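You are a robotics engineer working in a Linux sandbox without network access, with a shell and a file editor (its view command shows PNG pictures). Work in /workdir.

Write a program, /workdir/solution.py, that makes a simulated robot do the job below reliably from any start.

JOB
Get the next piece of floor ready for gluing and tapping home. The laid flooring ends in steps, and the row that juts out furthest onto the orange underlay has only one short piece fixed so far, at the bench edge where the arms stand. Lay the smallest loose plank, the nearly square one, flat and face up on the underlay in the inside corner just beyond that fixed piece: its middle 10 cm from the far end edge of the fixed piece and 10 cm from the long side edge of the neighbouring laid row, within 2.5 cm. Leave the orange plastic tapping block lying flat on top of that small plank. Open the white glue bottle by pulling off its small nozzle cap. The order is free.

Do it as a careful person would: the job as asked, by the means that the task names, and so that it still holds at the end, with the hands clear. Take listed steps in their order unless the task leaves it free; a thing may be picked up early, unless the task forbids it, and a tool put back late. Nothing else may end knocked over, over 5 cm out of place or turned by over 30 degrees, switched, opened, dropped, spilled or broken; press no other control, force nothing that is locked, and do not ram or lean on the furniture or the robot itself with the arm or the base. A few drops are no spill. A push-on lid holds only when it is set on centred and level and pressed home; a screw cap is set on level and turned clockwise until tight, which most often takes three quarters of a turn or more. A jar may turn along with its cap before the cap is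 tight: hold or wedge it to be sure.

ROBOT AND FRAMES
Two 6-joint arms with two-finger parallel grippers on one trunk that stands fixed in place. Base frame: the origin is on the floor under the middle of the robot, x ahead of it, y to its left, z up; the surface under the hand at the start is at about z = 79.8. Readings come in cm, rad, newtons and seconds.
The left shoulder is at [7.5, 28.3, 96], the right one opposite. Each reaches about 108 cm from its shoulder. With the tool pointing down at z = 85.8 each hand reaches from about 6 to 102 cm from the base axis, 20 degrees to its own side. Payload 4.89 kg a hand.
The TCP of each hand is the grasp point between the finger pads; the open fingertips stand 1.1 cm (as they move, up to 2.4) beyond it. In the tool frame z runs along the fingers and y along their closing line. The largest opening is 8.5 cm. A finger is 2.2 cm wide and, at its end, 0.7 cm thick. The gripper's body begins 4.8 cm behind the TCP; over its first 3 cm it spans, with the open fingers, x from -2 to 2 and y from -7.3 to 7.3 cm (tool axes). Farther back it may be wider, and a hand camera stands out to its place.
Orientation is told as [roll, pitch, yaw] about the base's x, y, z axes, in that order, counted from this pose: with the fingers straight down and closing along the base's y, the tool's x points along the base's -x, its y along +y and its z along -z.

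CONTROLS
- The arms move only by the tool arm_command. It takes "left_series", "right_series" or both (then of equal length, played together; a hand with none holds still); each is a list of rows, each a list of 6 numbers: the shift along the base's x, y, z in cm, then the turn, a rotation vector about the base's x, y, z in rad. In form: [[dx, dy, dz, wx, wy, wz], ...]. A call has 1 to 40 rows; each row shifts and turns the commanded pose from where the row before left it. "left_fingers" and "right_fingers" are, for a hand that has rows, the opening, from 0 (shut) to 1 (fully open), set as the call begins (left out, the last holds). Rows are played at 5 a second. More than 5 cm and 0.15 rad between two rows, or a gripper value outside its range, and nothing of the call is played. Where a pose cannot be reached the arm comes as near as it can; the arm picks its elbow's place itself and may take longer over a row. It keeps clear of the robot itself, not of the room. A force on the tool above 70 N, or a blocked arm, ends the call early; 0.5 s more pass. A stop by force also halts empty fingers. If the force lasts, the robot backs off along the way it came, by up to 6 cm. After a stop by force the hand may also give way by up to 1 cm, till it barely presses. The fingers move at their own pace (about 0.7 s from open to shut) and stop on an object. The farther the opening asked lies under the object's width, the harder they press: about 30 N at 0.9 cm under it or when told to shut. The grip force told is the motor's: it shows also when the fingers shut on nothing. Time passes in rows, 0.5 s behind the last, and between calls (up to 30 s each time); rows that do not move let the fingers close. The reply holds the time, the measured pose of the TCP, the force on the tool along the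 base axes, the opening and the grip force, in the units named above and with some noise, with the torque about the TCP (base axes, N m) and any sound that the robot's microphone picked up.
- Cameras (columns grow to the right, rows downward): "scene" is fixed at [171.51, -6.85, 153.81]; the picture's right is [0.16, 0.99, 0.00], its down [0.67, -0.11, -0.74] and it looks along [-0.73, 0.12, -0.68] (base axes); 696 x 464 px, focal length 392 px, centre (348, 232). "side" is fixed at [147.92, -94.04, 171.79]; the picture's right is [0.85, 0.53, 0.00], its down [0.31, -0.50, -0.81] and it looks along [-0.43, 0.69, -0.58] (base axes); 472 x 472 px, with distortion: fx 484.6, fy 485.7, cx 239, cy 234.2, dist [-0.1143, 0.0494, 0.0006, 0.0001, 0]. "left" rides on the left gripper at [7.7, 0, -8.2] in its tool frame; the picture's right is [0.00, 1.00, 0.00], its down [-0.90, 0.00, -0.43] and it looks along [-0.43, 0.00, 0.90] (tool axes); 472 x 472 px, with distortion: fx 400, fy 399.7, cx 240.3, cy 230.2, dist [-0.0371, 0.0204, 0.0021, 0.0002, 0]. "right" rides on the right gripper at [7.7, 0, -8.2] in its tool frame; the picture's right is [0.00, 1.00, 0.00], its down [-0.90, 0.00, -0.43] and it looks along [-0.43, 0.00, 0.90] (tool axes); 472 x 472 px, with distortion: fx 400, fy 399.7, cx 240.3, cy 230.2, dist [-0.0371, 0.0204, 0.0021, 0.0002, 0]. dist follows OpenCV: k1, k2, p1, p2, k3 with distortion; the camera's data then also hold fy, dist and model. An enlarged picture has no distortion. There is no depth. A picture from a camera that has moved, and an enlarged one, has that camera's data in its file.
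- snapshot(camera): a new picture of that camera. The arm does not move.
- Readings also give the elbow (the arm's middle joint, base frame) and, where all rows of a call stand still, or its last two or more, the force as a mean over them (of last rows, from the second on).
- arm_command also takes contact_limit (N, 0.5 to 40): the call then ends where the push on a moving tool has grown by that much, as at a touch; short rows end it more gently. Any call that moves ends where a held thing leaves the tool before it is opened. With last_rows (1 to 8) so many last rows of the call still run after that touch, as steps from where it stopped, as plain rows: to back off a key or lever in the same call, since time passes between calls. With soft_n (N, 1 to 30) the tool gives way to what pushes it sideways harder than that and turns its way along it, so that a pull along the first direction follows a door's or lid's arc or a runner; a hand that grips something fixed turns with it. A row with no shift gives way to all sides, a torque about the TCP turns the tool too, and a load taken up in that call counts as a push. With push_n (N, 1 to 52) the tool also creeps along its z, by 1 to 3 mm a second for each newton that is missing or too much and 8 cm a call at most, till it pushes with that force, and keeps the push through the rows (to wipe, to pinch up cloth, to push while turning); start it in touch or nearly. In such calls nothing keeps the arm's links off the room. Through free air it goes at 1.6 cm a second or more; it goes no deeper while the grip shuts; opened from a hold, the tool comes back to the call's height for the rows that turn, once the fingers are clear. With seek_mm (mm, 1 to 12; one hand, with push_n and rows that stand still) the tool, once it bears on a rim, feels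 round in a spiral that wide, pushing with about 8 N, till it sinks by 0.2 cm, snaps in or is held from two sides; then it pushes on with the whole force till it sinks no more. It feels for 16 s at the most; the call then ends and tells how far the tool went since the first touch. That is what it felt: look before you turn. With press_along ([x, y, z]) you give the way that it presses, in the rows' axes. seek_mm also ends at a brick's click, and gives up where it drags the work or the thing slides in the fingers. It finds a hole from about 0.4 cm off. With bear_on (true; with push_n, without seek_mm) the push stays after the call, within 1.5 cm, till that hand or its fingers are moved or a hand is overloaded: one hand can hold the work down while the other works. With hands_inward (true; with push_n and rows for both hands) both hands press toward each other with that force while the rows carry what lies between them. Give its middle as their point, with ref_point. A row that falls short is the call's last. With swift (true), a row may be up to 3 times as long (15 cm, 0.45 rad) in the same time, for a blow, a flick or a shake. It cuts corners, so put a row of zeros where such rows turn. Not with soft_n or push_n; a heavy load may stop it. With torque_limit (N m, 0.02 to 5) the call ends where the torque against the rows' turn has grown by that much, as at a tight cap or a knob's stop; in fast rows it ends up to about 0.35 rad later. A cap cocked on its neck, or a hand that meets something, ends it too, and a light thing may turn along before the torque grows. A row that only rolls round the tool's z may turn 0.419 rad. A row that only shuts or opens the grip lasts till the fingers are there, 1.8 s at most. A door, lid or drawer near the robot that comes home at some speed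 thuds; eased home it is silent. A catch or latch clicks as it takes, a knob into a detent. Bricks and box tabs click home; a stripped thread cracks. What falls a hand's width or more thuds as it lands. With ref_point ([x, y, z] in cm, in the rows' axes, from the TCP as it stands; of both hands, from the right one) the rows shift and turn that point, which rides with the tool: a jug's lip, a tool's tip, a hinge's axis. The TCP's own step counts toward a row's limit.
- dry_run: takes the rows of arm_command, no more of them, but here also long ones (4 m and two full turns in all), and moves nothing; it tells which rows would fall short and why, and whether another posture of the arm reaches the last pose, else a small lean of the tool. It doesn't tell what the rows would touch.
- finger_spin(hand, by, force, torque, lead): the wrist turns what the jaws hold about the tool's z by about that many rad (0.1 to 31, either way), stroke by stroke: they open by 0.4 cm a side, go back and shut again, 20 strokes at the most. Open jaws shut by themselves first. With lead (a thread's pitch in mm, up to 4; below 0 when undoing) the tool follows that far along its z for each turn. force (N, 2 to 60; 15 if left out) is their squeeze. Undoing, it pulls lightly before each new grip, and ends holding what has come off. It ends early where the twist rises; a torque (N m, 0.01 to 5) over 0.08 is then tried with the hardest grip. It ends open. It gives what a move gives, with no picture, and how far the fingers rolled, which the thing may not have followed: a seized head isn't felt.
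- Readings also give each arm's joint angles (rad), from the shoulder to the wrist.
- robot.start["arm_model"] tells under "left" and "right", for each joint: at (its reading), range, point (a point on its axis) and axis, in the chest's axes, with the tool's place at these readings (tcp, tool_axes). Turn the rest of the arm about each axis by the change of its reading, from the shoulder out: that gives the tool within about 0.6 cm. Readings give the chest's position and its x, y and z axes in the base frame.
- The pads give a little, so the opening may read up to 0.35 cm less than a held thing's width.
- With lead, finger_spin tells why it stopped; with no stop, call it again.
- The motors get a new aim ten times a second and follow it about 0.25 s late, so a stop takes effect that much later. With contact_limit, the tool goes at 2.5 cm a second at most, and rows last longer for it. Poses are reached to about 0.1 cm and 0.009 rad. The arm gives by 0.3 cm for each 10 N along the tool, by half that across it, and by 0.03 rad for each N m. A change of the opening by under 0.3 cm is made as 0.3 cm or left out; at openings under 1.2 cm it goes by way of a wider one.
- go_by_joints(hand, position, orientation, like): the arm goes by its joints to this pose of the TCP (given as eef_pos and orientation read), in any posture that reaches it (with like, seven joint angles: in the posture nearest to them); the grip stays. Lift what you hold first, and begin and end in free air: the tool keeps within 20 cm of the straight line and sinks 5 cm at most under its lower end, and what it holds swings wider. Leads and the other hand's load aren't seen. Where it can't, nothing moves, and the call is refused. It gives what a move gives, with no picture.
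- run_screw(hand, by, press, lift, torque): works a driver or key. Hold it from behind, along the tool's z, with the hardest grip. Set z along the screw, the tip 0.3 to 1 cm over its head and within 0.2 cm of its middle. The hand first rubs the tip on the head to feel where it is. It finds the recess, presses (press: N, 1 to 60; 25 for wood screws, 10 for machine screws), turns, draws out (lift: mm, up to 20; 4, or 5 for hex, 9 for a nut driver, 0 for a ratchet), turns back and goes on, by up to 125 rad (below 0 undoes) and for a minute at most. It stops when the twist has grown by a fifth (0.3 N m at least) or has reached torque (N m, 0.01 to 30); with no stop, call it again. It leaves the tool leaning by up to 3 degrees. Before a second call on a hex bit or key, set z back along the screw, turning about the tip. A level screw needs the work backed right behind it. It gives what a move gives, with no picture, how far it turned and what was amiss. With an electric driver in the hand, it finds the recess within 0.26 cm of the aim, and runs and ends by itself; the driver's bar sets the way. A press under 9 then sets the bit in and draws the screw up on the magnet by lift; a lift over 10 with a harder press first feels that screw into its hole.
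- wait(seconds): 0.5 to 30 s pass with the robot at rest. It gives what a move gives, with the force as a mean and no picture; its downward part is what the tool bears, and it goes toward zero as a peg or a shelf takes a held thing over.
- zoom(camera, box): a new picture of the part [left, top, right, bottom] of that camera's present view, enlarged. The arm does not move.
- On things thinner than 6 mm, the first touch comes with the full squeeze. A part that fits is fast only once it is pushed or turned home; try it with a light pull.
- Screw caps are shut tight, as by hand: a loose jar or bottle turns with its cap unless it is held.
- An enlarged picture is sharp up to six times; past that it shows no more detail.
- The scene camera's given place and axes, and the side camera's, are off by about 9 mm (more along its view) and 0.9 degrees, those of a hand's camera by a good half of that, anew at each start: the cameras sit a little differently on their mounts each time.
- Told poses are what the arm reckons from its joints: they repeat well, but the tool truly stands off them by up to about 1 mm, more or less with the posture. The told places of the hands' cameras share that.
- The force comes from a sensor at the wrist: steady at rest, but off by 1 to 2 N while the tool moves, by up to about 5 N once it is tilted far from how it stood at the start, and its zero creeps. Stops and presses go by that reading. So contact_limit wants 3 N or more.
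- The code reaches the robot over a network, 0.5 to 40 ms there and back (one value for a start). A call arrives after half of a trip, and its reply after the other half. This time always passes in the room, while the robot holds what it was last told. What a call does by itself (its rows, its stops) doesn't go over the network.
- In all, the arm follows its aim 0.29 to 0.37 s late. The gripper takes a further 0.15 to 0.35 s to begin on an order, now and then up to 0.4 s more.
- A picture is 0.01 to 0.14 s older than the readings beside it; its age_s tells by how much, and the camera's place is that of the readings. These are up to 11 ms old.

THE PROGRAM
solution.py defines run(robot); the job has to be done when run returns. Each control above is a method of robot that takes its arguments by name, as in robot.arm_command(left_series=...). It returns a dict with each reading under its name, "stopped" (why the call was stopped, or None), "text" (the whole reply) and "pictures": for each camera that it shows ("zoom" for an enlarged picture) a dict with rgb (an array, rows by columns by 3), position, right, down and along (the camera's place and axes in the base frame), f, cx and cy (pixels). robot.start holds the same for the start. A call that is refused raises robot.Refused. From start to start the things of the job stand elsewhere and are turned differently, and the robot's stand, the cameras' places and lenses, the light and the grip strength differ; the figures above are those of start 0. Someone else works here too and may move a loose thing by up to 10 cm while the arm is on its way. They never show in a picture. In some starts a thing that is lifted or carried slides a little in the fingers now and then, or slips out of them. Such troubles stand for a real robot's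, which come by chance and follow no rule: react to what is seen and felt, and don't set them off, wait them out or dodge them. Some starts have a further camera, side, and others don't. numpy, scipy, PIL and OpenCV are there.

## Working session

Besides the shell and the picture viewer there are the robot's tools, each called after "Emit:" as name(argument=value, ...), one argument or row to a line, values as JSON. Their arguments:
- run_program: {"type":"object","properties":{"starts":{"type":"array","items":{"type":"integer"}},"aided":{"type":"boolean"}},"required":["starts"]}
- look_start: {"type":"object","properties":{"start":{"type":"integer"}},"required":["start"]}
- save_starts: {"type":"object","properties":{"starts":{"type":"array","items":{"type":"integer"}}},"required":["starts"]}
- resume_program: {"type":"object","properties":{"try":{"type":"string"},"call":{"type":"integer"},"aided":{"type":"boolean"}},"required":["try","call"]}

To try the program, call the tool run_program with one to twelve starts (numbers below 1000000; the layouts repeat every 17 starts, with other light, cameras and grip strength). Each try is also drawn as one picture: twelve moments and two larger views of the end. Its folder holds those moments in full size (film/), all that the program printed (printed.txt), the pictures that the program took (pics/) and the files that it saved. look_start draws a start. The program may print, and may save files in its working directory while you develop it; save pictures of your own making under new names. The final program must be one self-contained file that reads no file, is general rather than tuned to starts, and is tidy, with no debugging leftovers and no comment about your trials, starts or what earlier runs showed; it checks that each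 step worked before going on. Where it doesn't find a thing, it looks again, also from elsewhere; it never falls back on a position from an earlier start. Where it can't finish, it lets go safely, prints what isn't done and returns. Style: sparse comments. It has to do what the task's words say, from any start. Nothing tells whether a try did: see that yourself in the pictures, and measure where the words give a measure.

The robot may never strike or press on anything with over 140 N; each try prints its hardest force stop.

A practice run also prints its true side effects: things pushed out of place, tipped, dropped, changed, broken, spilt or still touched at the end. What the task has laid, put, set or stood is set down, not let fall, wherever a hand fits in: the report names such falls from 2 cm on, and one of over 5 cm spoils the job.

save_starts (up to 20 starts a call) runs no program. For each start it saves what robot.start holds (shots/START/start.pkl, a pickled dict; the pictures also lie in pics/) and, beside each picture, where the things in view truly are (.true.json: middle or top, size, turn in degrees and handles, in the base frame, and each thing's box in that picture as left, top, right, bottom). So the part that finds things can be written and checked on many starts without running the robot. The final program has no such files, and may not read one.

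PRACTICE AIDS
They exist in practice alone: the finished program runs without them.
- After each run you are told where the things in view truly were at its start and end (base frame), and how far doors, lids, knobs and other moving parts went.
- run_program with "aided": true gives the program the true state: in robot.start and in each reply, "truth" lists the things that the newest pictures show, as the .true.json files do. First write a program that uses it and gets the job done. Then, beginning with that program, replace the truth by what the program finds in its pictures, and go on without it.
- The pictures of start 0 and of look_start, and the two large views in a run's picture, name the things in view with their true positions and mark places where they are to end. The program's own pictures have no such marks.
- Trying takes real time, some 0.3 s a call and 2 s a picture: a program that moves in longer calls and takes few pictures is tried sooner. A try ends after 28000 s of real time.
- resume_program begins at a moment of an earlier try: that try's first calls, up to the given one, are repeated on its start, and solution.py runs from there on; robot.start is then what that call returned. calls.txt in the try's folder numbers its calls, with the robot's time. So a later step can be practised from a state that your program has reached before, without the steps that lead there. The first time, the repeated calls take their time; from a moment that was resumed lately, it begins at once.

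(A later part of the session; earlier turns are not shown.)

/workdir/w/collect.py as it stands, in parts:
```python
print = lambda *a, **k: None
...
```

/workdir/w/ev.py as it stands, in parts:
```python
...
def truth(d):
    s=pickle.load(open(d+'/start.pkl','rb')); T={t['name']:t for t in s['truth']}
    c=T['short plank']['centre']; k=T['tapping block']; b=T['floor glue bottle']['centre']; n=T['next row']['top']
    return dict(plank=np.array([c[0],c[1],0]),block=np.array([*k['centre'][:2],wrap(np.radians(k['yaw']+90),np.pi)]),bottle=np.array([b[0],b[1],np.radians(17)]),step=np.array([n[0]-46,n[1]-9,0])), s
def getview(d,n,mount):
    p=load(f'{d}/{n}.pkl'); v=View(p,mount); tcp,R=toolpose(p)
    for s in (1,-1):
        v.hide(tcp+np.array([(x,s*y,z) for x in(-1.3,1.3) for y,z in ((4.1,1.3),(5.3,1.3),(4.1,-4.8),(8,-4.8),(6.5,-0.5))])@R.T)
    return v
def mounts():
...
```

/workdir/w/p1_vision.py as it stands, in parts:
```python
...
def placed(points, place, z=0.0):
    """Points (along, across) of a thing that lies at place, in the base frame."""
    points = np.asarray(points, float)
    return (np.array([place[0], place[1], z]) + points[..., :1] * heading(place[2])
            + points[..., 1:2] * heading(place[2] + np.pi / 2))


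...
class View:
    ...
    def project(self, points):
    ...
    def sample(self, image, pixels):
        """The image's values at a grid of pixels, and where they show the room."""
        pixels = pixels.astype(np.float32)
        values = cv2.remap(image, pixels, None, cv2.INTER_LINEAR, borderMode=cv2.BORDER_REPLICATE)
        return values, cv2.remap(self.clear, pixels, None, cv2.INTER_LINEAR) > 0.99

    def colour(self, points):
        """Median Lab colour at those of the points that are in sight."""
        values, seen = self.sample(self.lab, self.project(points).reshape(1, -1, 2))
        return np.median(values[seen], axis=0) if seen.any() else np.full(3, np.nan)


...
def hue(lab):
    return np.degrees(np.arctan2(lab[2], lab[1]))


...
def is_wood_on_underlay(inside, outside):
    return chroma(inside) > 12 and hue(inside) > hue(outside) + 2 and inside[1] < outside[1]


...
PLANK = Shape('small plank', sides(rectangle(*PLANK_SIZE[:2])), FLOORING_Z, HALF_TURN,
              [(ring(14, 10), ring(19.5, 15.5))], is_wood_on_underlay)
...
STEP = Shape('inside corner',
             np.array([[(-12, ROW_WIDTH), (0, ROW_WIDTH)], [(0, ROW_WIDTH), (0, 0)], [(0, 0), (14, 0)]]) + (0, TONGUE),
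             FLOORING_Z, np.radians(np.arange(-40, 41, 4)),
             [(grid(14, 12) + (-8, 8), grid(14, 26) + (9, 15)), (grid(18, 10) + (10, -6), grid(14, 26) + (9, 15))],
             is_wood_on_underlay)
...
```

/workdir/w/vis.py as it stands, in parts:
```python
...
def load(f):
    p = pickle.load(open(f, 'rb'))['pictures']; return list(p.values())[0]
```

```bash
cd /workdir; ls; ls w; cat w/p1_vision.py
```

```text
pics
runs
shots
solution.py
start0
w
base.py
collect.py
ev.py
fing.py
l.txt
mounts.pkl
o.txt
ov.py
ov0.png
ov1.png
ov2.png
p1_vision.py
ref.py
t.png
t2.png
tile.py
vis.py
"""Lays the small plank in the corner, leaves the tapping block on it and uncaps the glue bottle.

Lengths are in cm and angles in rad. A place on the bench is (x, y, heading).
"""
from collections import namedtuple

import cv2
import numpy as np
from scipy.optimize import least_squares
from scipy.spatial.transform import Rotation

FLOORING_Z = 79.8
PLANK_SIZE = (15.5, 11.6, 1.5)
BLOCK_SIZE = (12.0, 6.0, 3.0)
UNDERLAY_Z = FLOORING_Z - PLANK_SIZE[2]
ROW_WIDTH, TONGUE = 15.0, 0.4
BOTTLE_RADIUS = 3.05
BOTTLE_Z = UNDERLAY_Z + BOTTLE_RADIUS
# Pieces of the bottle's profile, (along the axis, radius) at either end: body, shoulder, collar, cap.
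BOTTLE_PROFILE = [((-11.3, 3.05), (4.8, 3.05)), ((5.5, 2.8), (6.5, 1.85)), ((7.0, 1.95), (8.5, 1.95))]
CAP_PROFILE = [((10.3, 0.7), (12.2, 0.59))]
BOTTLE_FOOT, NOZZLE_TIP, CAP_MIDDLE, CAP_TIP = -11.9, 11.9, 11.2, 12.5
FINGER_HALF_WIDTH, FINGER_THICKNESS, FINGER_TIP = 1.08, 0.68, 1.1

UP = np.array([0.0, 0.0, 1.0])
TOOL_DOWN = np.diag([-1.0, 1.0, -1.0])


# ---------------------------------------------------------------- geometry

def turn(axes, angles):
    return Rotation.from_euler(axes, angles).as_matrix()


def heading(angle):
    return np.array([np.cos(angle), np.sin(angle), 0.0])


def wrap(angle, period=2 * np.pi):
    return (angle + period / 2) % period - period / 2


def placed(points, place, z=0.0):
    """Points (along, across) of a thing that lies at place, in the base frame."""
    points = np.asarray(points, float)
    return (np.array([place[0], place[1], z]) + points[..., :1] * heading(place[2])
            + points[..., 1:2] * heading(place[2] + np.pi / 2))


def relative(points, place):
    return ((np.asarray(points)[..., :2] - place[:2]) @ turn('z', place[2])[:2, :2])


def rectangle(length, width):
    return np.array([(-1, -1), (1, -1), (1, 1), (-1, 1)]) * (length / 2, width / 2)


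def sides(corners):
    return np.stack([corners, np.roll(corners, -1, axis=0)], axis=1)


def subdivide(segments, spacing):
    """Cuts segments into short pieces; also tells which segment each piece is from."""
    pieces, owners = [], []
    for index, (a, b) in enumerate(np.asarray(segments, float)):
        points = np.linspace(a, b, max(2, int(np.linalg.norm(b - a) / spacing)) + 1)
        pieces.append(np.stack([points[:-1], points[1:]], axis=1))
        owners += [index] * (len(points) - 1)
    return np.concatenate(pieces), np.array(owners)


# ---------------------------------------------------------------- pictures

class View:
    """A picture with its camera's geometry; mount (shift, roll) corrects the camera's told place."""

    def __init__(self, picture, mount=np.zeros(4)):
        self.picture = picture
        self.told_axes = np.array([picture['right'], picture['down'], picture['along']], float).T
        rgb = cv2.GaussianBlur(picture['rgb'].astype(np.float32) / 255, (0, 0), 0.8)
        self.lab = cv2.cvtColor(rgb, cv2.COLOR_RGB2Lab)
        self.red = np.log(rgb[..., 0] + 0.05)
        self.clear = np.ones(rgb.shape[:2], np.float32)
        self.remount(mount)

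    def remount(self, mount):
        self.eye = np.asarray(self.picture['position'], float) + self.told_axes @ mount[:3]
        self.axes = self.told_axes @ turn('z', mount[3])

    def project(self, points):
        p = self.picture
        local = (np.asarray(points, float) - self.eye) @ self.axes
        depth = np.maximum(local[..., 2], 1e-3)
        x, y = np.clip(local[..., 0] / depth, -2, 2), np.clip(local[..., 1] / depth, -2, 2)
        k1, k2, p1, p2, k3 = p.get('dist', np.zeros(5))
        r2 = x * x + y * y
        gain = 1 + r2 * (k1 + r2 * (k2 + r2 * k3))
        u = x * gain + 2 * p1 * x * y + p2 * (r2 + 2 * x * x)
        v = y * gain + 2 * p2 * x * y + p1 * (r2 + 2 * y * y)
        return np.stack([p['cx'] + p['f'] * u, p['cy'] + p.get('fy', p['f']) * v], axis=-1) - 0.5

    def hide(self, points):
        hull = cv2.convexHull(self.project(points).astype(np.int32))
        cv2.fillConvexPoly(self.clear, hull, 0.0)

    def sample(self, image, pixels):
        """The image's values at a grid of pixels, and where they show the room."""
        pixels = pixels.astype(np.float32)
        values = cv2.remap(image, pixels, None, cv2.INTER_LINEAR, borderMode=cv2.BORDER_REPLICATE)
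        return values, cv2.remap(self.clear, pixels, None, cv2.INTER_LINEAR) > 0.99

    def colour(self, points):
        """Median Lab colour at those of the points that are in sight."""
        values, seen = self.sample(self.lab, self.project(points).reshape(1, -1, 2))
        return np.median(values[seen], axis=0) if seen.any() else np.full(3, np.nan)


def find_edges(view, pieces, owners, reach, image=None):
    """The edge across each piece of an outline, within reach pixels: its pixel, normal and clearness.

    Any change of colour counts; with an image given, only a rise of that image.
    """
    ends = view.project(pieces)
    middles, tangents = ends.mean(axis=1), ends[:, 1] - ends[:, 0]
    normals = np.stack([tangents[:, 1], -tangents[:, 0]], axis=1)
    normals /= np.linalg.norm(normals, axis=1, keepdims=True) + 1e-9
    steps = np.arange(-reach - 1.5, reach + 1.75, 0.5)
    profile, seen = view.sample(view.lab if image is None else image,
                                middles[:, None] + steps[None, :, None] * normals[:, None])
    change = profile[:, 6:] - profile[:, :-6]
    strength = np.linalg.norm(change, axis=2) / 5 if image is None else np.maximum(change, 0) / 0.15
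    strength = strength * (seen[:, 6:] & seen[:, :-6])
    share = strength / (strength.max(axis=1, keepdims=True) + 1e-6)
    index = np.arange(len(pieces))
    neighbours = (owners[:, None] == owners) & (abs(index[:, None] - index) <= 3)
    steps = steps[3:-3]
    best = ((neighbours @ share) * (1 - 0.4 * (steps / reach) ** 2)).argmax(axis=1)
    return middles + steps[best, None] * normals, normals, strength[index, best]


def support(view, pieces, owners, image=None):
    """The share of an outline's pieces in sight that lie on an edge."""
    targets, _, strength = find_edges(view, pieces, owners, 5, image)
    middles = view.project(pieces).mean(axis=1)
    seen = view.sample(view.red, middles[None])[1][0]
    on_edge = (np.linalg.norm(targets - middles, axis=1) < 2.6) & (strength > 0.8)
    return on_edge[seen].mean() if seen.mean() > 0.25 else 0.0


def fit_outline(view, outline, owners, guess, spread, reaches, image=None):
    """Adjusts guess till outline(guess) lies on edges; also gives its support there."""
    guess = values = np.asarray(guess, float)
    for reach in reaches:
        targets, normals, strength = find_edges(view, outline(values), owners, reach, image)
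        weights = np.minimum(strength, 1)

        def misses(trial):
            pieces = outline(trial)
            return ((view.project(pieces).mean(axis=1) - targets) * normals).sum(axis=1)

        values = least_squares(lambda trial: np.r_[weights * misses(trial), (trial - guess) / spread],
                               values, loss='cauchy', f_scale=max(1.0, reach / 4), x_scale=spread).x
    return values, support(view, outline(values), owners, image)


def finger_outline(opening):
    """The fingertips' edges as their own camera sees them, in the tool frame."""
    x, inner, tip = FINGER_HALF_WIDTH, opening / 2, FINGER_TIP
    outer = inner + FINGER_THICKNESS
    one = np.array([[(x, outer, tip - 1.3), (x, outer, tip - 0.4)],
                    [(x - 0.13, outer - 0.15, tip - 0.13), (x - 0.13, inner + 0.15, tip - 0.13)],
                    [(x - 0.5, inner, tip), (0.5 - x, inner, tip)],
                    [(-x, inner, tip - 0.6), (-x, inner, tip - 2.6)]])
    return subdivide(np.concatenate([one[:, ::-1], one * (1, -1, 1)]), 0.08)


def calibrate_mount(pictures, tcp, tool, opening):
    """Finds how a hand camera sits on its mount from where it sees the open fingers.

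    The pose is that of the last picture; the others only fill in dark parts of the background.
    """
    view = View(pictures[-1])
    brightest = np.max([View(picture).red for picture in pictures], axis=0)
    pieces, owners = finger_outline(opening)
    pieces = tcp + pieces @ tool.T

    def outline(mount):
        view.remount(mount)
        return pieces

    def contrast(mount):
        return np.minimum(find_edges(view, outline(mount), owners, 1, brightest)[2], 3).mean()

    shifts = np.arange(-1.8, 1.81, 0.15)
    starts = [np.array([x, y, z, 0]) for x in shifts for y in shifts for z in np.arange(-1.8, 1.81, 0.6)]
    fits = [fit_outline(view, outline, owners, start, np.array([3, 3, 3, 0.03]), (10, 5, 3), brightest)
            for start in sorted(starts, key=contrast)[-5:]]
    return max(fits, key=lambda fit: fit[1])


# ---------------------------------------------------------------- finding things

Shape = namedtuple('Shape', 'name edges z headings patches looks_right')
Sighting = namedtuple('Sighting', 'place score')


def hue(lab):
    return np.degrees(np.arctan2(lab[2], lab[1]))


def chroma(lab):
    return np.hypot(lab[1], lab[2])


def profile_edges(profile):
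    profile = np.array(profile)
    return np.concatenate([profile, profile * (1, -1)])


def grid(length, width):
    return np.stack(np.meshgrid(np.linspace(-length / 2, length / 2, 9), np.linspace(-width / 2, width / 2, 7)), -1)


def is_wood_on_underlay(inside, outside):
    return chroma(inside) > 12 and hue(inside) > hue(outside) + 2 and inside[1] < outside[1]


def is_orange(inside, outside):
    return chroma(inside) > 18 and 35 < hue(inside) < 75 and inside[0] > 40


def is_white(inside, outside):
    return inside[0] > 45 and chroma(inside) < 28 and inside[1] < outside[1] - 4


def ring(length, width):
    return subdivide(sides(rectangle(length, width)), 1)[0]


HALF_TURN = np.radians(np.arange(-90, 90, 4))
PLANK = Shape('small plank', sides(rectangle(*PLANK_SIZE[:2])), FLOORING_Z, HALF_TURN,
              [(ring(14, 10), ring(19.5, 15.5))], is_wood_on_underlay)
BLOCK = Shape('tapping block', sides(rectangle(*BLOCK_SIZE[:2])), FLOORING_Z + BLOCK_SIZE[2], HALF_TURN,
              [(grid(10, 4), ring(16, 10))], is_orange)
BOTTLE = Shape('glue bottle', profile_edges(BOTTLE_PROFILE + CAP_PROFILE), BOTTLE_Z,
               np.radians(np.arange(-180, 180, 4)), [(grid(14, 3) - (3, 0), ring(28, 10))], is_white)
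# The step in the flooring, from its inside corner: the fixed piece's side, its far end, the neighbouring row.
STEP = Shape('inside corner',
             np.array([[(-12, ROW_WIDTH), (0, ROW_WIDTH)], [(0, ROW_WIDTH), (0, 0)], [(0, 0), (14, 0)]]) + (0, TONGUE),
             FLOORING_Z, np.radians(np.arange(-40, 41, 4)),
             [(grid(14, 12) + (-8, 8), grid(14, 26) + (9, 15)), (grid(18, 10) + (10, -6), grid(14, 26) + (9, 15))],
             is_wood_on_underlay)


def matches(view, shape, place):
    return all(shape.looks_right(*(view.colour(placed(points, place, shape.z)) for points in pair))
               for pair in shape.patches)


def search(view, shape, centre, radius, allowed=None, cell=0.25):
    """The places within radius of centre whose outline best lies on edges, best first."""
    pieces, owners = subdivide(shape.edges, 0.8)
    margin = int(np.linalg.norm(shape.edges, axis=2).max() / cell) + 2
    half = int(radius / cell)
    offsets = np.arange(-half - margin, half + margin + 1) * cell
    x, y = np.meshgrid(centre[0] + offsets, centre[1] + offsets, indexing='ij')
    lab, seen = view.sample(view.lab, view.project(np.stack([x, y, np.full_like(x, shape.z)], axis=-1)))
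    seen = cv2.erode(seen.astype(np.float32), np.ones((3, 3)))
    gx, gy = np.gradient(cv2.GaussianBlur(lab, (0, 0), 0.8), cell, axis=(0, 1))
    xx, xy, yy = (gx * gx).sum(axis=2), (gx * gy).sum(axis=2), (gy * gy).sum(axis=2)
    size = 2 * half + 1
    best, best_heading = np.zeros((size, size), np.float32), np.zeros((size, size))
    edge_maps = {}

    def edges_along(angle):
        degrees = int(round(np.degrees(angle) / 2) * 2) % 180
        if degrees not in edge_maps:
            c, s = np.float32(np.cos(np.radians(degrees))), np.float32(np.sin(np.radians(degrees)))
            across = np.sqrt(abs(xx * s * s - 2 * xy * c * s + yy * c * c))
            along = np.sqrt(abs(xx * c * c + 2 * xy * c * s + yy * s * s))
            edge_maps[degrees] = cv2.dilate(np.clip((across - 2 * along - 2) / 10, 0, 1) * seen, np.ones((2, 2)))
        return edge_maps[degrees]

    for angle in shape.headings:
        cells = np.round(placed(pieces.mean(axis=1), (0, 0, angle))[:, :2] / cell).astype(int) + margin
        score = np.zeros_like(best)
        for index, (a, b) in enumerate(shape.edges):
            edges = edges_along(angle + np.arctan2(b[1] - a[1], b[0] - a[0]))
            support = sum(edges[i:i + size, j:j + size] for i, j in cells[owners == index])
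            score += np.log(0.1 + 0.9 * support / np.float32((owners == index).sum()))
        score = np.exp(score / len(shape.edges))
        best_heading[score > best] = angle
        best = np.maximum(best, score)

    peaks = np.argwhere((best == cv2.dilate(best, np.ones((9, 9)))) & (best > 0.3))
    found = []
    for i, j in sorted(peaks, key=lambda peak: -best[tuple(peak)])[:40]:
        place = np.array([x[i + margin, 0], y[0, j + margin], best_heading[i, j]])
        if matches(view, shape, place) and (allowed is None or allowed(place)):
            found.append(Sighting(place, float(best[i, j])))
    return found


def bottle_outline(view, place, profile):
    """The silhouette of the lying bottle, which depends on where it is seen from."""
    pieces, owners = subdivide(profile_edges(profile), 0.15)
    along, radius = pieces[..., :1], pieces[..., 1:]
    slope = np.diff(abs(radius), axis=1) / np.diff(along, axis=1)
    axis, middle = heading(place[2]), np.array([place[0], place[1], BOTTLE_Z])
    eye_along = (view.eye - middle) @ axis
    towards = view.eye - middle - eye_along * axis
    distance = np.linalg.norm(towards)
    cosine = np.clip((abs(radius) + slope * (eye_along - along)) / distance, -1, 1)
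    across = radius * np.sqrt(1 - cosine ** 2) * np.cross(towards, axis) + abs(radius) * cosine * towards
    return middle + along * axis + across / distance, owners


def outline_of(view, shape, place):
    if shape is BOTTLE:
        return bottle_outline(view, place, BOTTLE_PROFILE)
    pieces, owners = subdivide(shape.edges, 0.4)
    return placed(pieces, place, shape.z), owners


def refine(view, shape, place, reaches=(7, 4, 3)):
    owners = outline_of(view, shape, place)[1]
    return Sighting(*fit_outline(view, lambda trial: outline_of(view, shape, trial)[0], owners, place,
                                 np.array([0.5, 0.5, 0.05]), reaches))
```

```bash
cd /workdir; cat w/ev.py; echo ------; cat w/ref.py; echo ------; cat w/base.py; echo ------; cat w/collect.py; echo -----; cat w/tile.py
```

```text
import sys, glob, pickle, time, os; sys.path.insert(0,'w')
from p1_vision import *
from vis import load
np.set_printoptions(precision=2, suppress=True, linewidth=200)
dirs=sorted(glob.glob('runs/00[78]_start*'), key=lambda d:int(d.split('start')[1]))
CAM=np.array([7.68,0,-8.17])
def toolpose(p):
    A=np.array([p['right'],p['down'],p['along']]).T
    a=np.radians(25.54); T=np.array([[0,1,0],[-np.cos(a),0,-np.sin(a)],[-np.sin(a),0,np.cos(a)]]).T
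    R=A@T.T; return p['position']-R@CAM, R
def truth(d):
    s=pickle.load(open(d+'/start.pkl','rb')); T={t['name']:t for t in s['truth']}
    c=T['short plank']['centre']; k=T['tapping block']; b=T['floor glue bottle']['centre']; n=T['next row']['top']
    return dict(plank=np.array([c[0],c[1],0]),block=np.array([*k['centre'][:2],wrap(np.radians(k['yaw']+90),np.pi)]),bottle=np.array([b[0],b[1],np.radians(17)]),step=np.array([n[0]-46,n[1]-9,0])), s
def getview(d,n,mount):
    p=load(f'{d}/{n}.pkl'); v=View(p,mount); tcp,R=toolpose(p)
    for s in (1,-1):
        v.hide(tcp+np.array([(x,s*y,z) for x in(-1.3,1.3) for y,z in ((4.1,1.3),(5.3,1.3),(4.1,-4.8),(8,-4.8),(6.5,-0.5))])@R.T)
    return v
def mounts():
    M={}
    for d in dirs:
        _,s=truth(d)
        for h,names in (('left',('L0','L1','L3')),('right',('R0','R2'))):
            P=[load(f'{d}/{n}.pkl') for n in names]; t0=time.time()
            m,q=calibrate_mount(P,*toolpose(P[-1]),s[h+'_opening']); M[d,h]=m
            if q<0.95: print(d[-8:],h,m,q,time.time()-t0)
    pickle.dump(M,open('w/mounts.pkl','wb'))
    for h in ('left','right'):
        a=np.array([M[d,h] for d in dirs])*[1,1,1,57]; print(h,'mean',a.mean(0),'std',a.std(0))
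if __name__=='__main__': mounts()
------
from ev import *
# reference mounts from the true places (offline only)
M=pickle.load(open('w/mounts.pkl','rb'))
rows=[]
for d in dirs:
    T,s=truth(d)
    for h,items in (('left',[('L0',PLANK,'plank'),('L0',STEP,'step'),('L2',PLANK,'plank'),('L3',STEP,'step'),('L4',BOTTLE,'bottle'),('L5',BOTTLE,'bottle'),('L1',BOTTLE,'bottle')]),('right',[('R1',BLOCK,'block'),('R2',STEP,'step'),('R0',BLOCK,'block')])):
        for n,sh,k in items:
            v=getview(d,n,M[d,h]); t0=time.time()
            f=search(v,sh,T[k][:2] if n[1] not in '01' or n=='R1' else (50,15) if n=='L0' else (74,15) if n=='L1' else (42,-32),8 if n[1] not in '01' or n=='R1' else 34)
            if n=='L5': f=[Sighting(T[k],1)]
            if not f: rows.append((n,k,None,d)); continue
            r=refine(v,sh,f[0].place,(14,8,4) if n=='L5' else (7,4,3))
            e=r.place-T[k]; e[2]=np.degrees(wrap(e[2],np.pi*(2 if k=='bottle' else 1)))
            others=[g.score for g in f if np.linalg.norm(g.place[:2]-T[k][:2])>5]
            rows.append((n,k,np.r_[e,f[0].score,max(others,default=0),r.score,time.time()-t0],d))
for key in dict.fromkeys((r[0],r[1]) for r in rows):
    a=[r for r in rows if r[:2]==key]; ok=np.array([r[2] for r in a if r[2] is not None and np.hypot(*r[2][:2])<3])
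    print(key,len(ok),'mean',ok.mean(0)[:3],'std',ok.std(0)[:3],'score min',ok.min(0)[[3,5]],'rival max',ok[:,4].max().round(2),'t',ok[:,6].mean().round(2))
    print('     bad',[(r[3].split('start')[1],None if r[2] is None else r[2][[0,1,3,5]].round(2).tolist()) for r in a if r[2] is None or np.hypot(*r[2][:2])>=3])
------
import numpy as np, cv2, pickle
from scipy.spatial.transform import Rotation as Rot

R_DOWN = np.diag([-1.0, 1.0, -1.0])

def ori(yaw=0.0, pitch=0.0, roll=0.0):
    return Rot.from_euler('xyz', [roll, pitch, yaw]).as_matrix() @ R_DOWN

class Bot:
    def __init__(s, robot):
        s.r = robot; s.last = robot.start; s.n = 0
    def pos(s, h): return np.array(s.last[h + '_eef_pos'], float)
    def rot(s, h): return Rot.from_euler('xyz', s.last[h + '_orientation']).as_matrix() @ R_DOWN
    def force(s, h): return np.array(s.last[h + '_ft_force'], float)
    def rows(s, h, p, R, step=4.0, turn=0.12):
        d = np.array(p, float) - s.pos(h)
        w = Rot.from_matrix(R @ s.rot(h).T).as_rotvec() if R is not None else np.zeros(3)
        n = int(max(1, np.ceil(np.linalg.norm(d) / step), np.ceil(np.linalg.norm(w) / turn)))
        return [list(map(float, np.r_[d, w] / n))] * n
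    def cmd(s, **kw):
        s.last = s.r.arm_command(**kw)
        if s.last['stopped']: print('STOP', s.last['stopped'])
        return s.last
    def move(s, h, p, R=None, step=4.0, fingers=None, **kw):
        rows = s.rows(h, p, R, step)
        if fingers is not None: kw[h + '_fingers'] = fingers
        for i in range(0, len(rows), 40):
            s.cmd(**{h + '_series': rows[i:i + 40]}, **kw)
        print(h, 'want', np.round(p, 2), 'got', s.pos(h), s.last[h + '_orientation'], 'F', s.force(h), 'open', s.last[h + '_opening'], s.last[h+'_finger_force'], 't', s.last['t'])
        return s.last
    def grip(s, h, f, n=1):
        s.cmd(**{h + '_series': [[0] * 6] * n, h + '_fingers': f})
        print(h, 'grip', f, s.last[h + '_opening'], s.last[h + '_finger_force'], s.force(h))
    def snap(s, cam, name=None):
        p = s.r.snapshot(camera=cam)
        pic = p['pictures'][cam]
        if name:
            cv2.imwrite(name + '.png', pic['rgb'][:, :, ::-1]); pickle.dump(p, open(name + '.pkl', 'wb'))
        return pic
    def zoom(s, cam, box, name=None):
        p = s.r.zoom(camera=cam, box=box)
        pic = p['pictures']['zoom']
        if name:
            cv2.imwrite(name + '.png', pic['rgb'][:, :, ::-1]); pickle.dump(p, open(name + '.pkl', 'wb'))
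        return pic
    def both(s, pl, Rl, pr, Rr, step=4.0, turn=0.12, dry=False, **kw):
        D = {}
        n = 1
        for h, p, R in (('left', pl, Rl), ('right', pr, Rr)):
            d = np.array(p, float) - s.pos(h)
            w = Rot.from_matrix(R @ s.rot(h).T).as_rotvec() if R is not None else np.zeros(3)
            n = int(max(n, np.ceil(np.linalg.norm(d) / step), np.ceil(np.linalg.norm(w) / turn)))
            D[h] = np.r_[d, w]
        rows = {h + '_series': [list(map(float, D[h] / n))] * n for h in D}
        if dry:
            print(s.r.dry_run(**rows)['text']); return
        s.cmd(**rows, **kw); s.show()
    def show(s):
        for h in ('left', 'right'):
            print('  ', h, s.pos(h), s.last[h + '_orientation'], 'F', s.force(h), 'T', s.last[h+'_wrist_torque'], 'open', s.last[h + '_opening'], s.last[h+'_finger_force'], 't', s.last['t'])
        extra = [l for l in s.last['text'].split('\n') if not l.startswith(('left', 'right', 't:', 'chest'))]
        if extra: print('  ', extra)
    def truth(s, name, cam='scene'):
        t = s.r.snapshot(camera=cam)['truth']
        for x in t:
            if x['name'] == name: print('TRUTH', x); return x
def tilted(yaw, tilt):
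    return Rot.from_euler('z', yaw).as_matrix() @ ori(0, -tilt)
def path_rows(b, h, wps):
    p, R = b.pos(h), b.rot(h); rows = []
    for q, Q in wps:
        rows.append(list(map(float, np.r_[np.array(q) - p, Rot.from_matrix(Q @ R.T).as_rotvec()])))
        p, R = np.array(q, float), Q
    return rows
------
print = lambda *a, **k: None
import numpy as np, cv2, pickle
from scipy.spatial.transform import Rotation as Rot

R_DOWN = np.diag([-1.0, 1.0, -1.0])

def ori(yaw=0.0, pitch=0.0, roll=0.0):
    return Rot.from_euler('xyz', [roll, pitch, yaw]).as_matrix() @ R_DOWN

class Bot:
    def __init__(s, robot):
        s.r = robot; s.last = robot.start; s.n = 0
    def pos(s, h): return np.array(s.last[h + '_eef_pos'], float)
    def rot(s, h): return Rot.from_euler('xyz', s.last[h + '_orientation']).as_matrix() @ R_DOWN
    def force(s, h): return np.array(s.last[h + '_ft_force'], float)
    def rows(s, h, p, R, step=4.0, turn=0.12):
        d = np.array(p, float) - s.pos(h)
        w = Rot.from_matrix(R @ s.rot(h).T).as_rotvec() if R is not None else np.zeros(3)
        n = int(max(1, np.ceil(np.linalg.norm(d) / step), np.ceil(np.linalg.norm(w) / turn)))
        return [list(map(float, np.r_[d, w] / n))] * n
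    def cmd(s, **kw):
        s.last = s.r.arm_command(**kw)
        if s.last['stopped']: print('STOP', s.last['stopped'])
        return s.last
    def move(s, h, p, R=None, step=4.0, fingers=None, **kw):
        rows = s.rows(h, p, R, step)
        if fingers is not None: kw[h + '_fingers'] = fingers
        for i in range(0, len(rows), 40):
            s.cmd(**{h + '_series': rows[i:i + 40]}, **kw)
        print(h, 'want', np.round(p, 2), 'got', s.pos(h), s.last[h + '_orientation'], 'F', s.force(h), 'open', s.last[h + '_opening'], s.last[h+'_finger_force'], 't', s.last['t'])
        return s.last
    def grip(s, h, f, n=1):
        s.cmd(**{h + '_series': [[0] * 6] * n, h + '_fingers': f})
        print(h, 'grip', f, s.last[h + '_opening'], s.last[h + '_finger_force'], s.force(h))
    def snap(s, cam, name=None):
        p = s.r.snapshot(camera=cam)
        pic = p['pictures'][cam]
        if name:
            cv2.imwrite(name + '.png', pic['rgb'][:, :, ::-1]); pickle.dump(p, open(name + '.pkl', 'wb'))
        return pic
    def zoom(s, cam, box, name=None):
        p = s.r.zoom(camera=cam, box=box)
        pic = p['pictures']['zoom']
        if name:
            cv2.imwrite(name + '.png', pic['rgb'][:, :, ::-1]); pickle.dump(p, open(name + '.pkl', 'wb'))
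        return pic
    def both(s, pl, Rl, pr, Rr, step=4.0, turn=0.12, dry=False, **kw):
        D = {}
        n = 1
        for h, p, R in (('left', pl, Rl), ('right', pr, Rr)):
            d = np.array(p, float) - s.pos(h)
            w = Rot.from_matrix(R @ s.rot(h).T).as_rotvec() if R is not None else np.zeros(3)
            n = int(max(n, np.ceil(np.linalg.norm(d) / step), np.ceil(np.linalg.norm(w) / turn)))
            D[h] = np.r_[d, w]
        rows = {h + '_series': [list(map(float, D[h] / n))] * n for h in D}
        if dry:
            print(s.r.dry_run(**rows)['text']); return
        s.cmd(**rows, **kw); s.show()
    def show(s):
        for h in ('left', 'right'):
            print('  ', h, s.pos(h), s.last[h + '_orientation'], 'F', s.force(h), 'T', s.last[h+'_wrist_torque'], 'open', s.last[h + '_opening'], s.last[h+'_finger_force'], 't', s.last['t'])
        extra = [l for l in s.last['text'].split('\n') if not l.startswith(('left', 'right', 't:', 'chest'))]
        if extra: print('  ', extra)
    def truth(s, name, cam='scene'):
        t = s.r.snapshot(camera=cam)['truth']
        for x in t:
            if x['name'] == name: print('TRUTH', x); return x
def tilted(yaw, tilt):
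    return Rot.from_euler('z', yaw).as_matrix() @ ori(0, -tilt)
def path_rows(b, h, wps):
    p, R = b.pos(h), b.rot(h); rows = []
    for q, Q in wps:
        rows.append(list(map(float, np.r_[np.array(q) - p, Rot.from_matrix(Q @ R.T).as_rotvec()])))
        p, R = np.array(q, float), Q
    return rows

def run(robot):
    b = Bot(robot)
    T = {t['name']: t for t in robot.start['truth']}
    pickle.dump(robot.start, open('start.pkl', 'wb'))
    DOWN = np.radians(25.5)
    def view(cam_xy, h, yaw=0.0, lean=DOWN):
        R = tilted(yaw, -lean)
        along = R @ np.array([-0.431, 0, 0.902])
        cam = np.array([cam_xy[0], cam_xy[1], 79.8]) - along * h
        return cam - R @ np.array([7.7, 0, -8.2]), R
    b.both(*view((48, 18), 50, 0, 0.25), *view((42, -32), 50, 0, 0.25))
    b.snap('left', 'L0'); b.snap('right', 'R0'); b.snap('scene', 'S0')
    c = np.array(T['short plank']['centre']); k = np.array(T['tapping block']['centre'])
    bo = np.array(T['floor glue bottle']['centre'])
    u = np.array([np.cos(0.297), np.sin(0.297), 0])
    b.move('left', *view((74, 15), 48, 0, 0.25)); b.snap('left', 'L1')
    b.move('left', *view(c + [1, 0, 0], 27, 0, 0.3)); b.snap('left', 'L2')
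    b.move('left', *view(c + [19, -16, 0], 30, 0, 0.3)); b.snap('left', 'L3')
    b.move('left', *view(bo, 32, 0.297, DOWN)); b.snap('left', 'L4')
    b.move('left', bo + 11.5 * u + [0, 0, 7], tilted(0.297, -0.2)); b.snap('left', 'L5')
    b.move('left', [55, 40, 108], ori(0))
    b.move('right', *view(k, 28, 0, 0.25)); b.snap('right', 'R1')
    b.move('right', *view(c + [19, -16, 0], 30, 0, 0.3)); b.snap('right', 'R2')
-----
import sys, cv2, numpy as np
out=sys.argv[1]; n=int(sys.argv[2]); sz=int(sys.argv[3])
ims=[]
for f in sys.argv[4:]:
    im=cv2.imread(f); s=sz/max(im.shape[:2])
    im=cv2.resize(im,None,fx=s,fy=s,interpolation=cv2.INTER_CUBIC if s>1 else cv2.INTER_AREA)
    cv2.putText(im,f[-34:],(4,14),0,0.45,(0,255,0),1)
    ims.append(im)
H=max(i.shape[0] for i in ims); W=max(i.shape[1] for i in ims)
ims=[cv2.copyMakeBorder(i,0,H-i.shape[0],0,W-i.shape[1],0) for i in ims]
while len(ims)%n: ims.append(ims[0]*0)
cv2.imwrite(out,np.vstack([np.hstack(ims[i:i+n]) for i in range(0,len(ims),n)]))
```

View /workdir/start0/pics/000_scene.png

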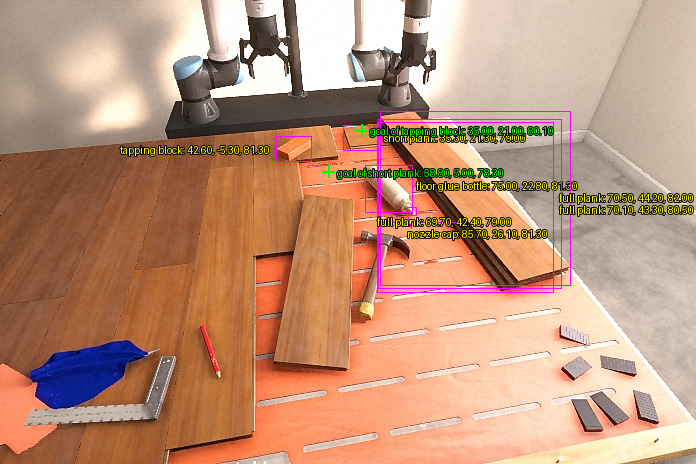

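```bash
cd /workdir; cat > w/stepcol.py <<'EOF'
from ev import *
M=pickle.load(open('w/mounts.pkl','rb'))
for d in dirs:
    T,s=truth(d)
    for h,n in (('left','L0'),('left','L3'),('right','R2')):
        v=getview(d,n,M[d,h])
        out=[]
        for pair in STEP.patches:
            a,b=(v.colour(placed(p,T['step'],STEP.z)) for p in pair)
            out.append((is_wood_on_underlay(a,b),a,b))
        if not all(o[0] for o in out):
            print(d[-8:],n,[(o[0],o[1],round(hue(o[1])),o[2],round(hue(o[2]))) for o in out])
EOF
python3 w/stepcol.py; python3 w/tile.py w/t.png 3 472 runs/007_start0/L3.png runs/007_start6/L3.png runs/008_start17/L3.png runs/008_start17/R2.png runs/008_start17/L0.png runs/007_start1/L3.png
```

```text
7_start0 L3 [(np.False_, array([74.9 , 23.  , 46.21], dtype=float32), 64, array([78.66, 18.04, 32.66], dtype=float32), 61), (np.False_, array([62.33, 23.26, 42.88], dtype=float32), 62, array([78.66, 18.04, 32.66], dtype=float32), 61)]Traceback (most recent call last):
  File "/workdir/w/stepcol.py", line 12, in <module>
    print(d[-8:],n,[(o[0],o[1],round(hue(o[1])),o[2],round(hue(o[2]))) for o in out])
                               ~~~~~^^^^^^^^^^^
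ValueError: cannot convert float NaN to integer
```

View /workdir/w/t.png

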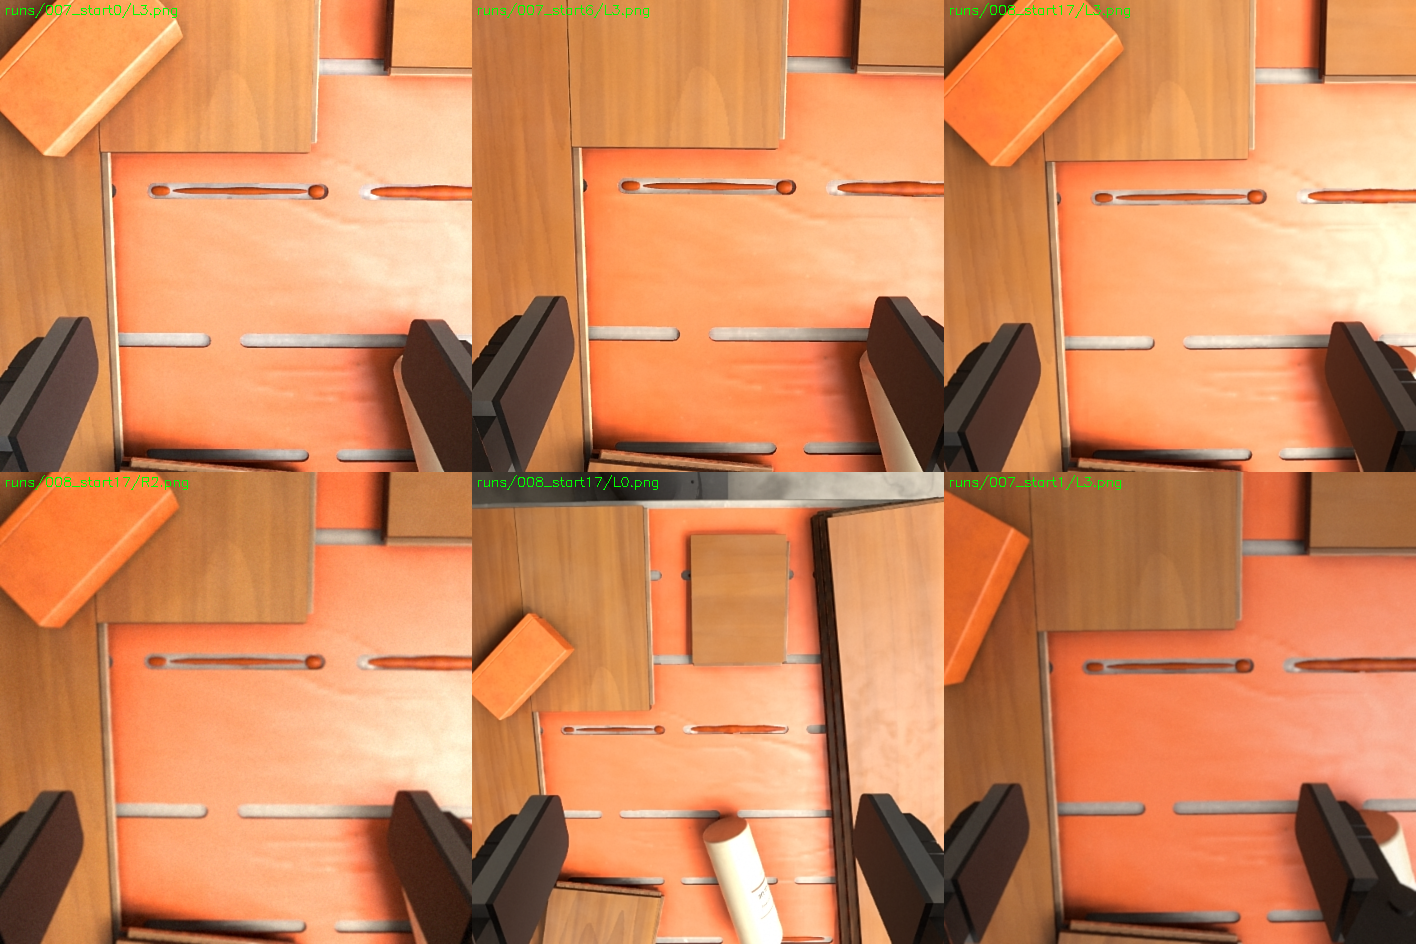

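```bash
cd /workdir; cat > w/stepcol.py <<'EOF'
from ev import *
M=pickle.load(open('w/mounts.pkl','rb'))
def samp(v,P):
    val,seen=v.sample(v.lab,v.project(P).reshape(1,-1,2)); return val[seen]
def red(s,q=70):
    return np.median(s[s[:,1]>=np.percentile(s[:,1],q)],axis=0)
rows=[]
for d in dirs:
    T,s=truth(d)
    for h,n,sh,k in (('left','L0',STEP,'step'),('left','L3',STEP,'step'),('right','R2',STEP,'step'),('left','L0',PLANK,'plank'),('left','L2',PLANK,'plank')):
        v=getview(d,n,M[d,h])
        for i,pair in enumerate(sh.patches):
            a,b=(samp(v,placed(p,T[k],sh.z)) for p in pair)
            if len(a)==0: print('empty',d,n,i); continue
            w=np.median(a,axis=0); u=red(b); w2=red(a)
            rows.append((k+n+str(i),d[-7:],w[1],hue(w),u[1],hue(u),u[1]-w[1],hue(w)-hue(u),u[1]-w2[1],hue(w2)-hue(u)))
for key in dict.fromkeys(r[0] for r in rows):
    a=np.array([r[2:] for r in rows if r[0]==key]); print(key,'\n  min',a.min(0),'\n  med',np.median(a,0),'\n  max',a.max(0))
EOF
python3 w/stepcol.py
```

```text
empty runs/007_start8 L0 1
empty runs/008_start12 L0 1
empty runs/008_start14 L0 1
empty runs/008_start15 L0 1
empty runs/008_start16 L0 1
empty runs/008_start32 L0 1
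stepL00 
  min [13.6  58.07 29.71 46.83  8.43  7.86  1.81  3.79] 
  med [19.42 63.13 42.74 47.93 23.54 14.17 18.6  12.89] 
  max [23.55 65.77 47.26 55.77 28.5  17.45 27.5  16.76]
stepL01 
  min [17.54 57.37 29.71 46.83  5.47  4.45  4.76  4.44] 
  med [21.56 60.25 43.2  47.89 20.64 11.48 19.46 10.86] 
  max [26.77 61.88 47.26 55.77 27.12 14.59 26.54 15.06]
stepL30 
  min [13.79 58.01 30.78 46.26  7.78  9.01 -0.96  4.09] 
  med [19.02 63.58 42.35 48.13 23.86 14.72 21.29 13.82] 
  max [23.59 66.66 47.29 54.52 29.9  18.37 28.49 17.4 ]
stepL31 
  min [16.44 57.5  30.78 46.26  7.52  5.88  7.07  4.94] 
  med [21.41 60.01 42.35 48.13 22.75 11.32 20.78 10.87] 
  max [26.81 62.27 47.29 54.52 27.81 14.05 27.4  13.43]
stepR20 
  min [15.23 60.6  33.3  46.76 14.08 10.89 -3.07  1.67] 
  med [19.1  64.09 38.55 49.53 19.53 13.7  16.33 12.29] 
  max [22.75 68.01 45.12 54.58 28.17 17.58 26.92 16.76]
stepR21 
  min [16.16 58.08 33.3  46.76 10.33  7.92  9.69  5.54] 
  med [21.51 60.78 38.55 49.53 16.8  11.1  16.42  9.68] 
  max [26.12 63.64 45.12 54.58 25.73 14.12 25.29 13.75]
plankL00 
  min [14.12 58.31 38.36 45.35 16.82 10.9  16.05 11.57] 
  med [18.91 61.17 44.63 46.7  26.88 14.24 25.81 14.55] 
  max [21.68 64.13 49.16 48.52 29.81 16.92 28.74 17.37]
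plankL20 
  min [12.95 58.43 38.8  45.58 22.89 11.77 21.42 12.12] 
  med [18.21 61.14 45.71 47.13 27.38 13.56 26.44 13.85] 
  max [22.54 64.2  48.63 49.39 29.64 16.28 29.11 16.41]
```

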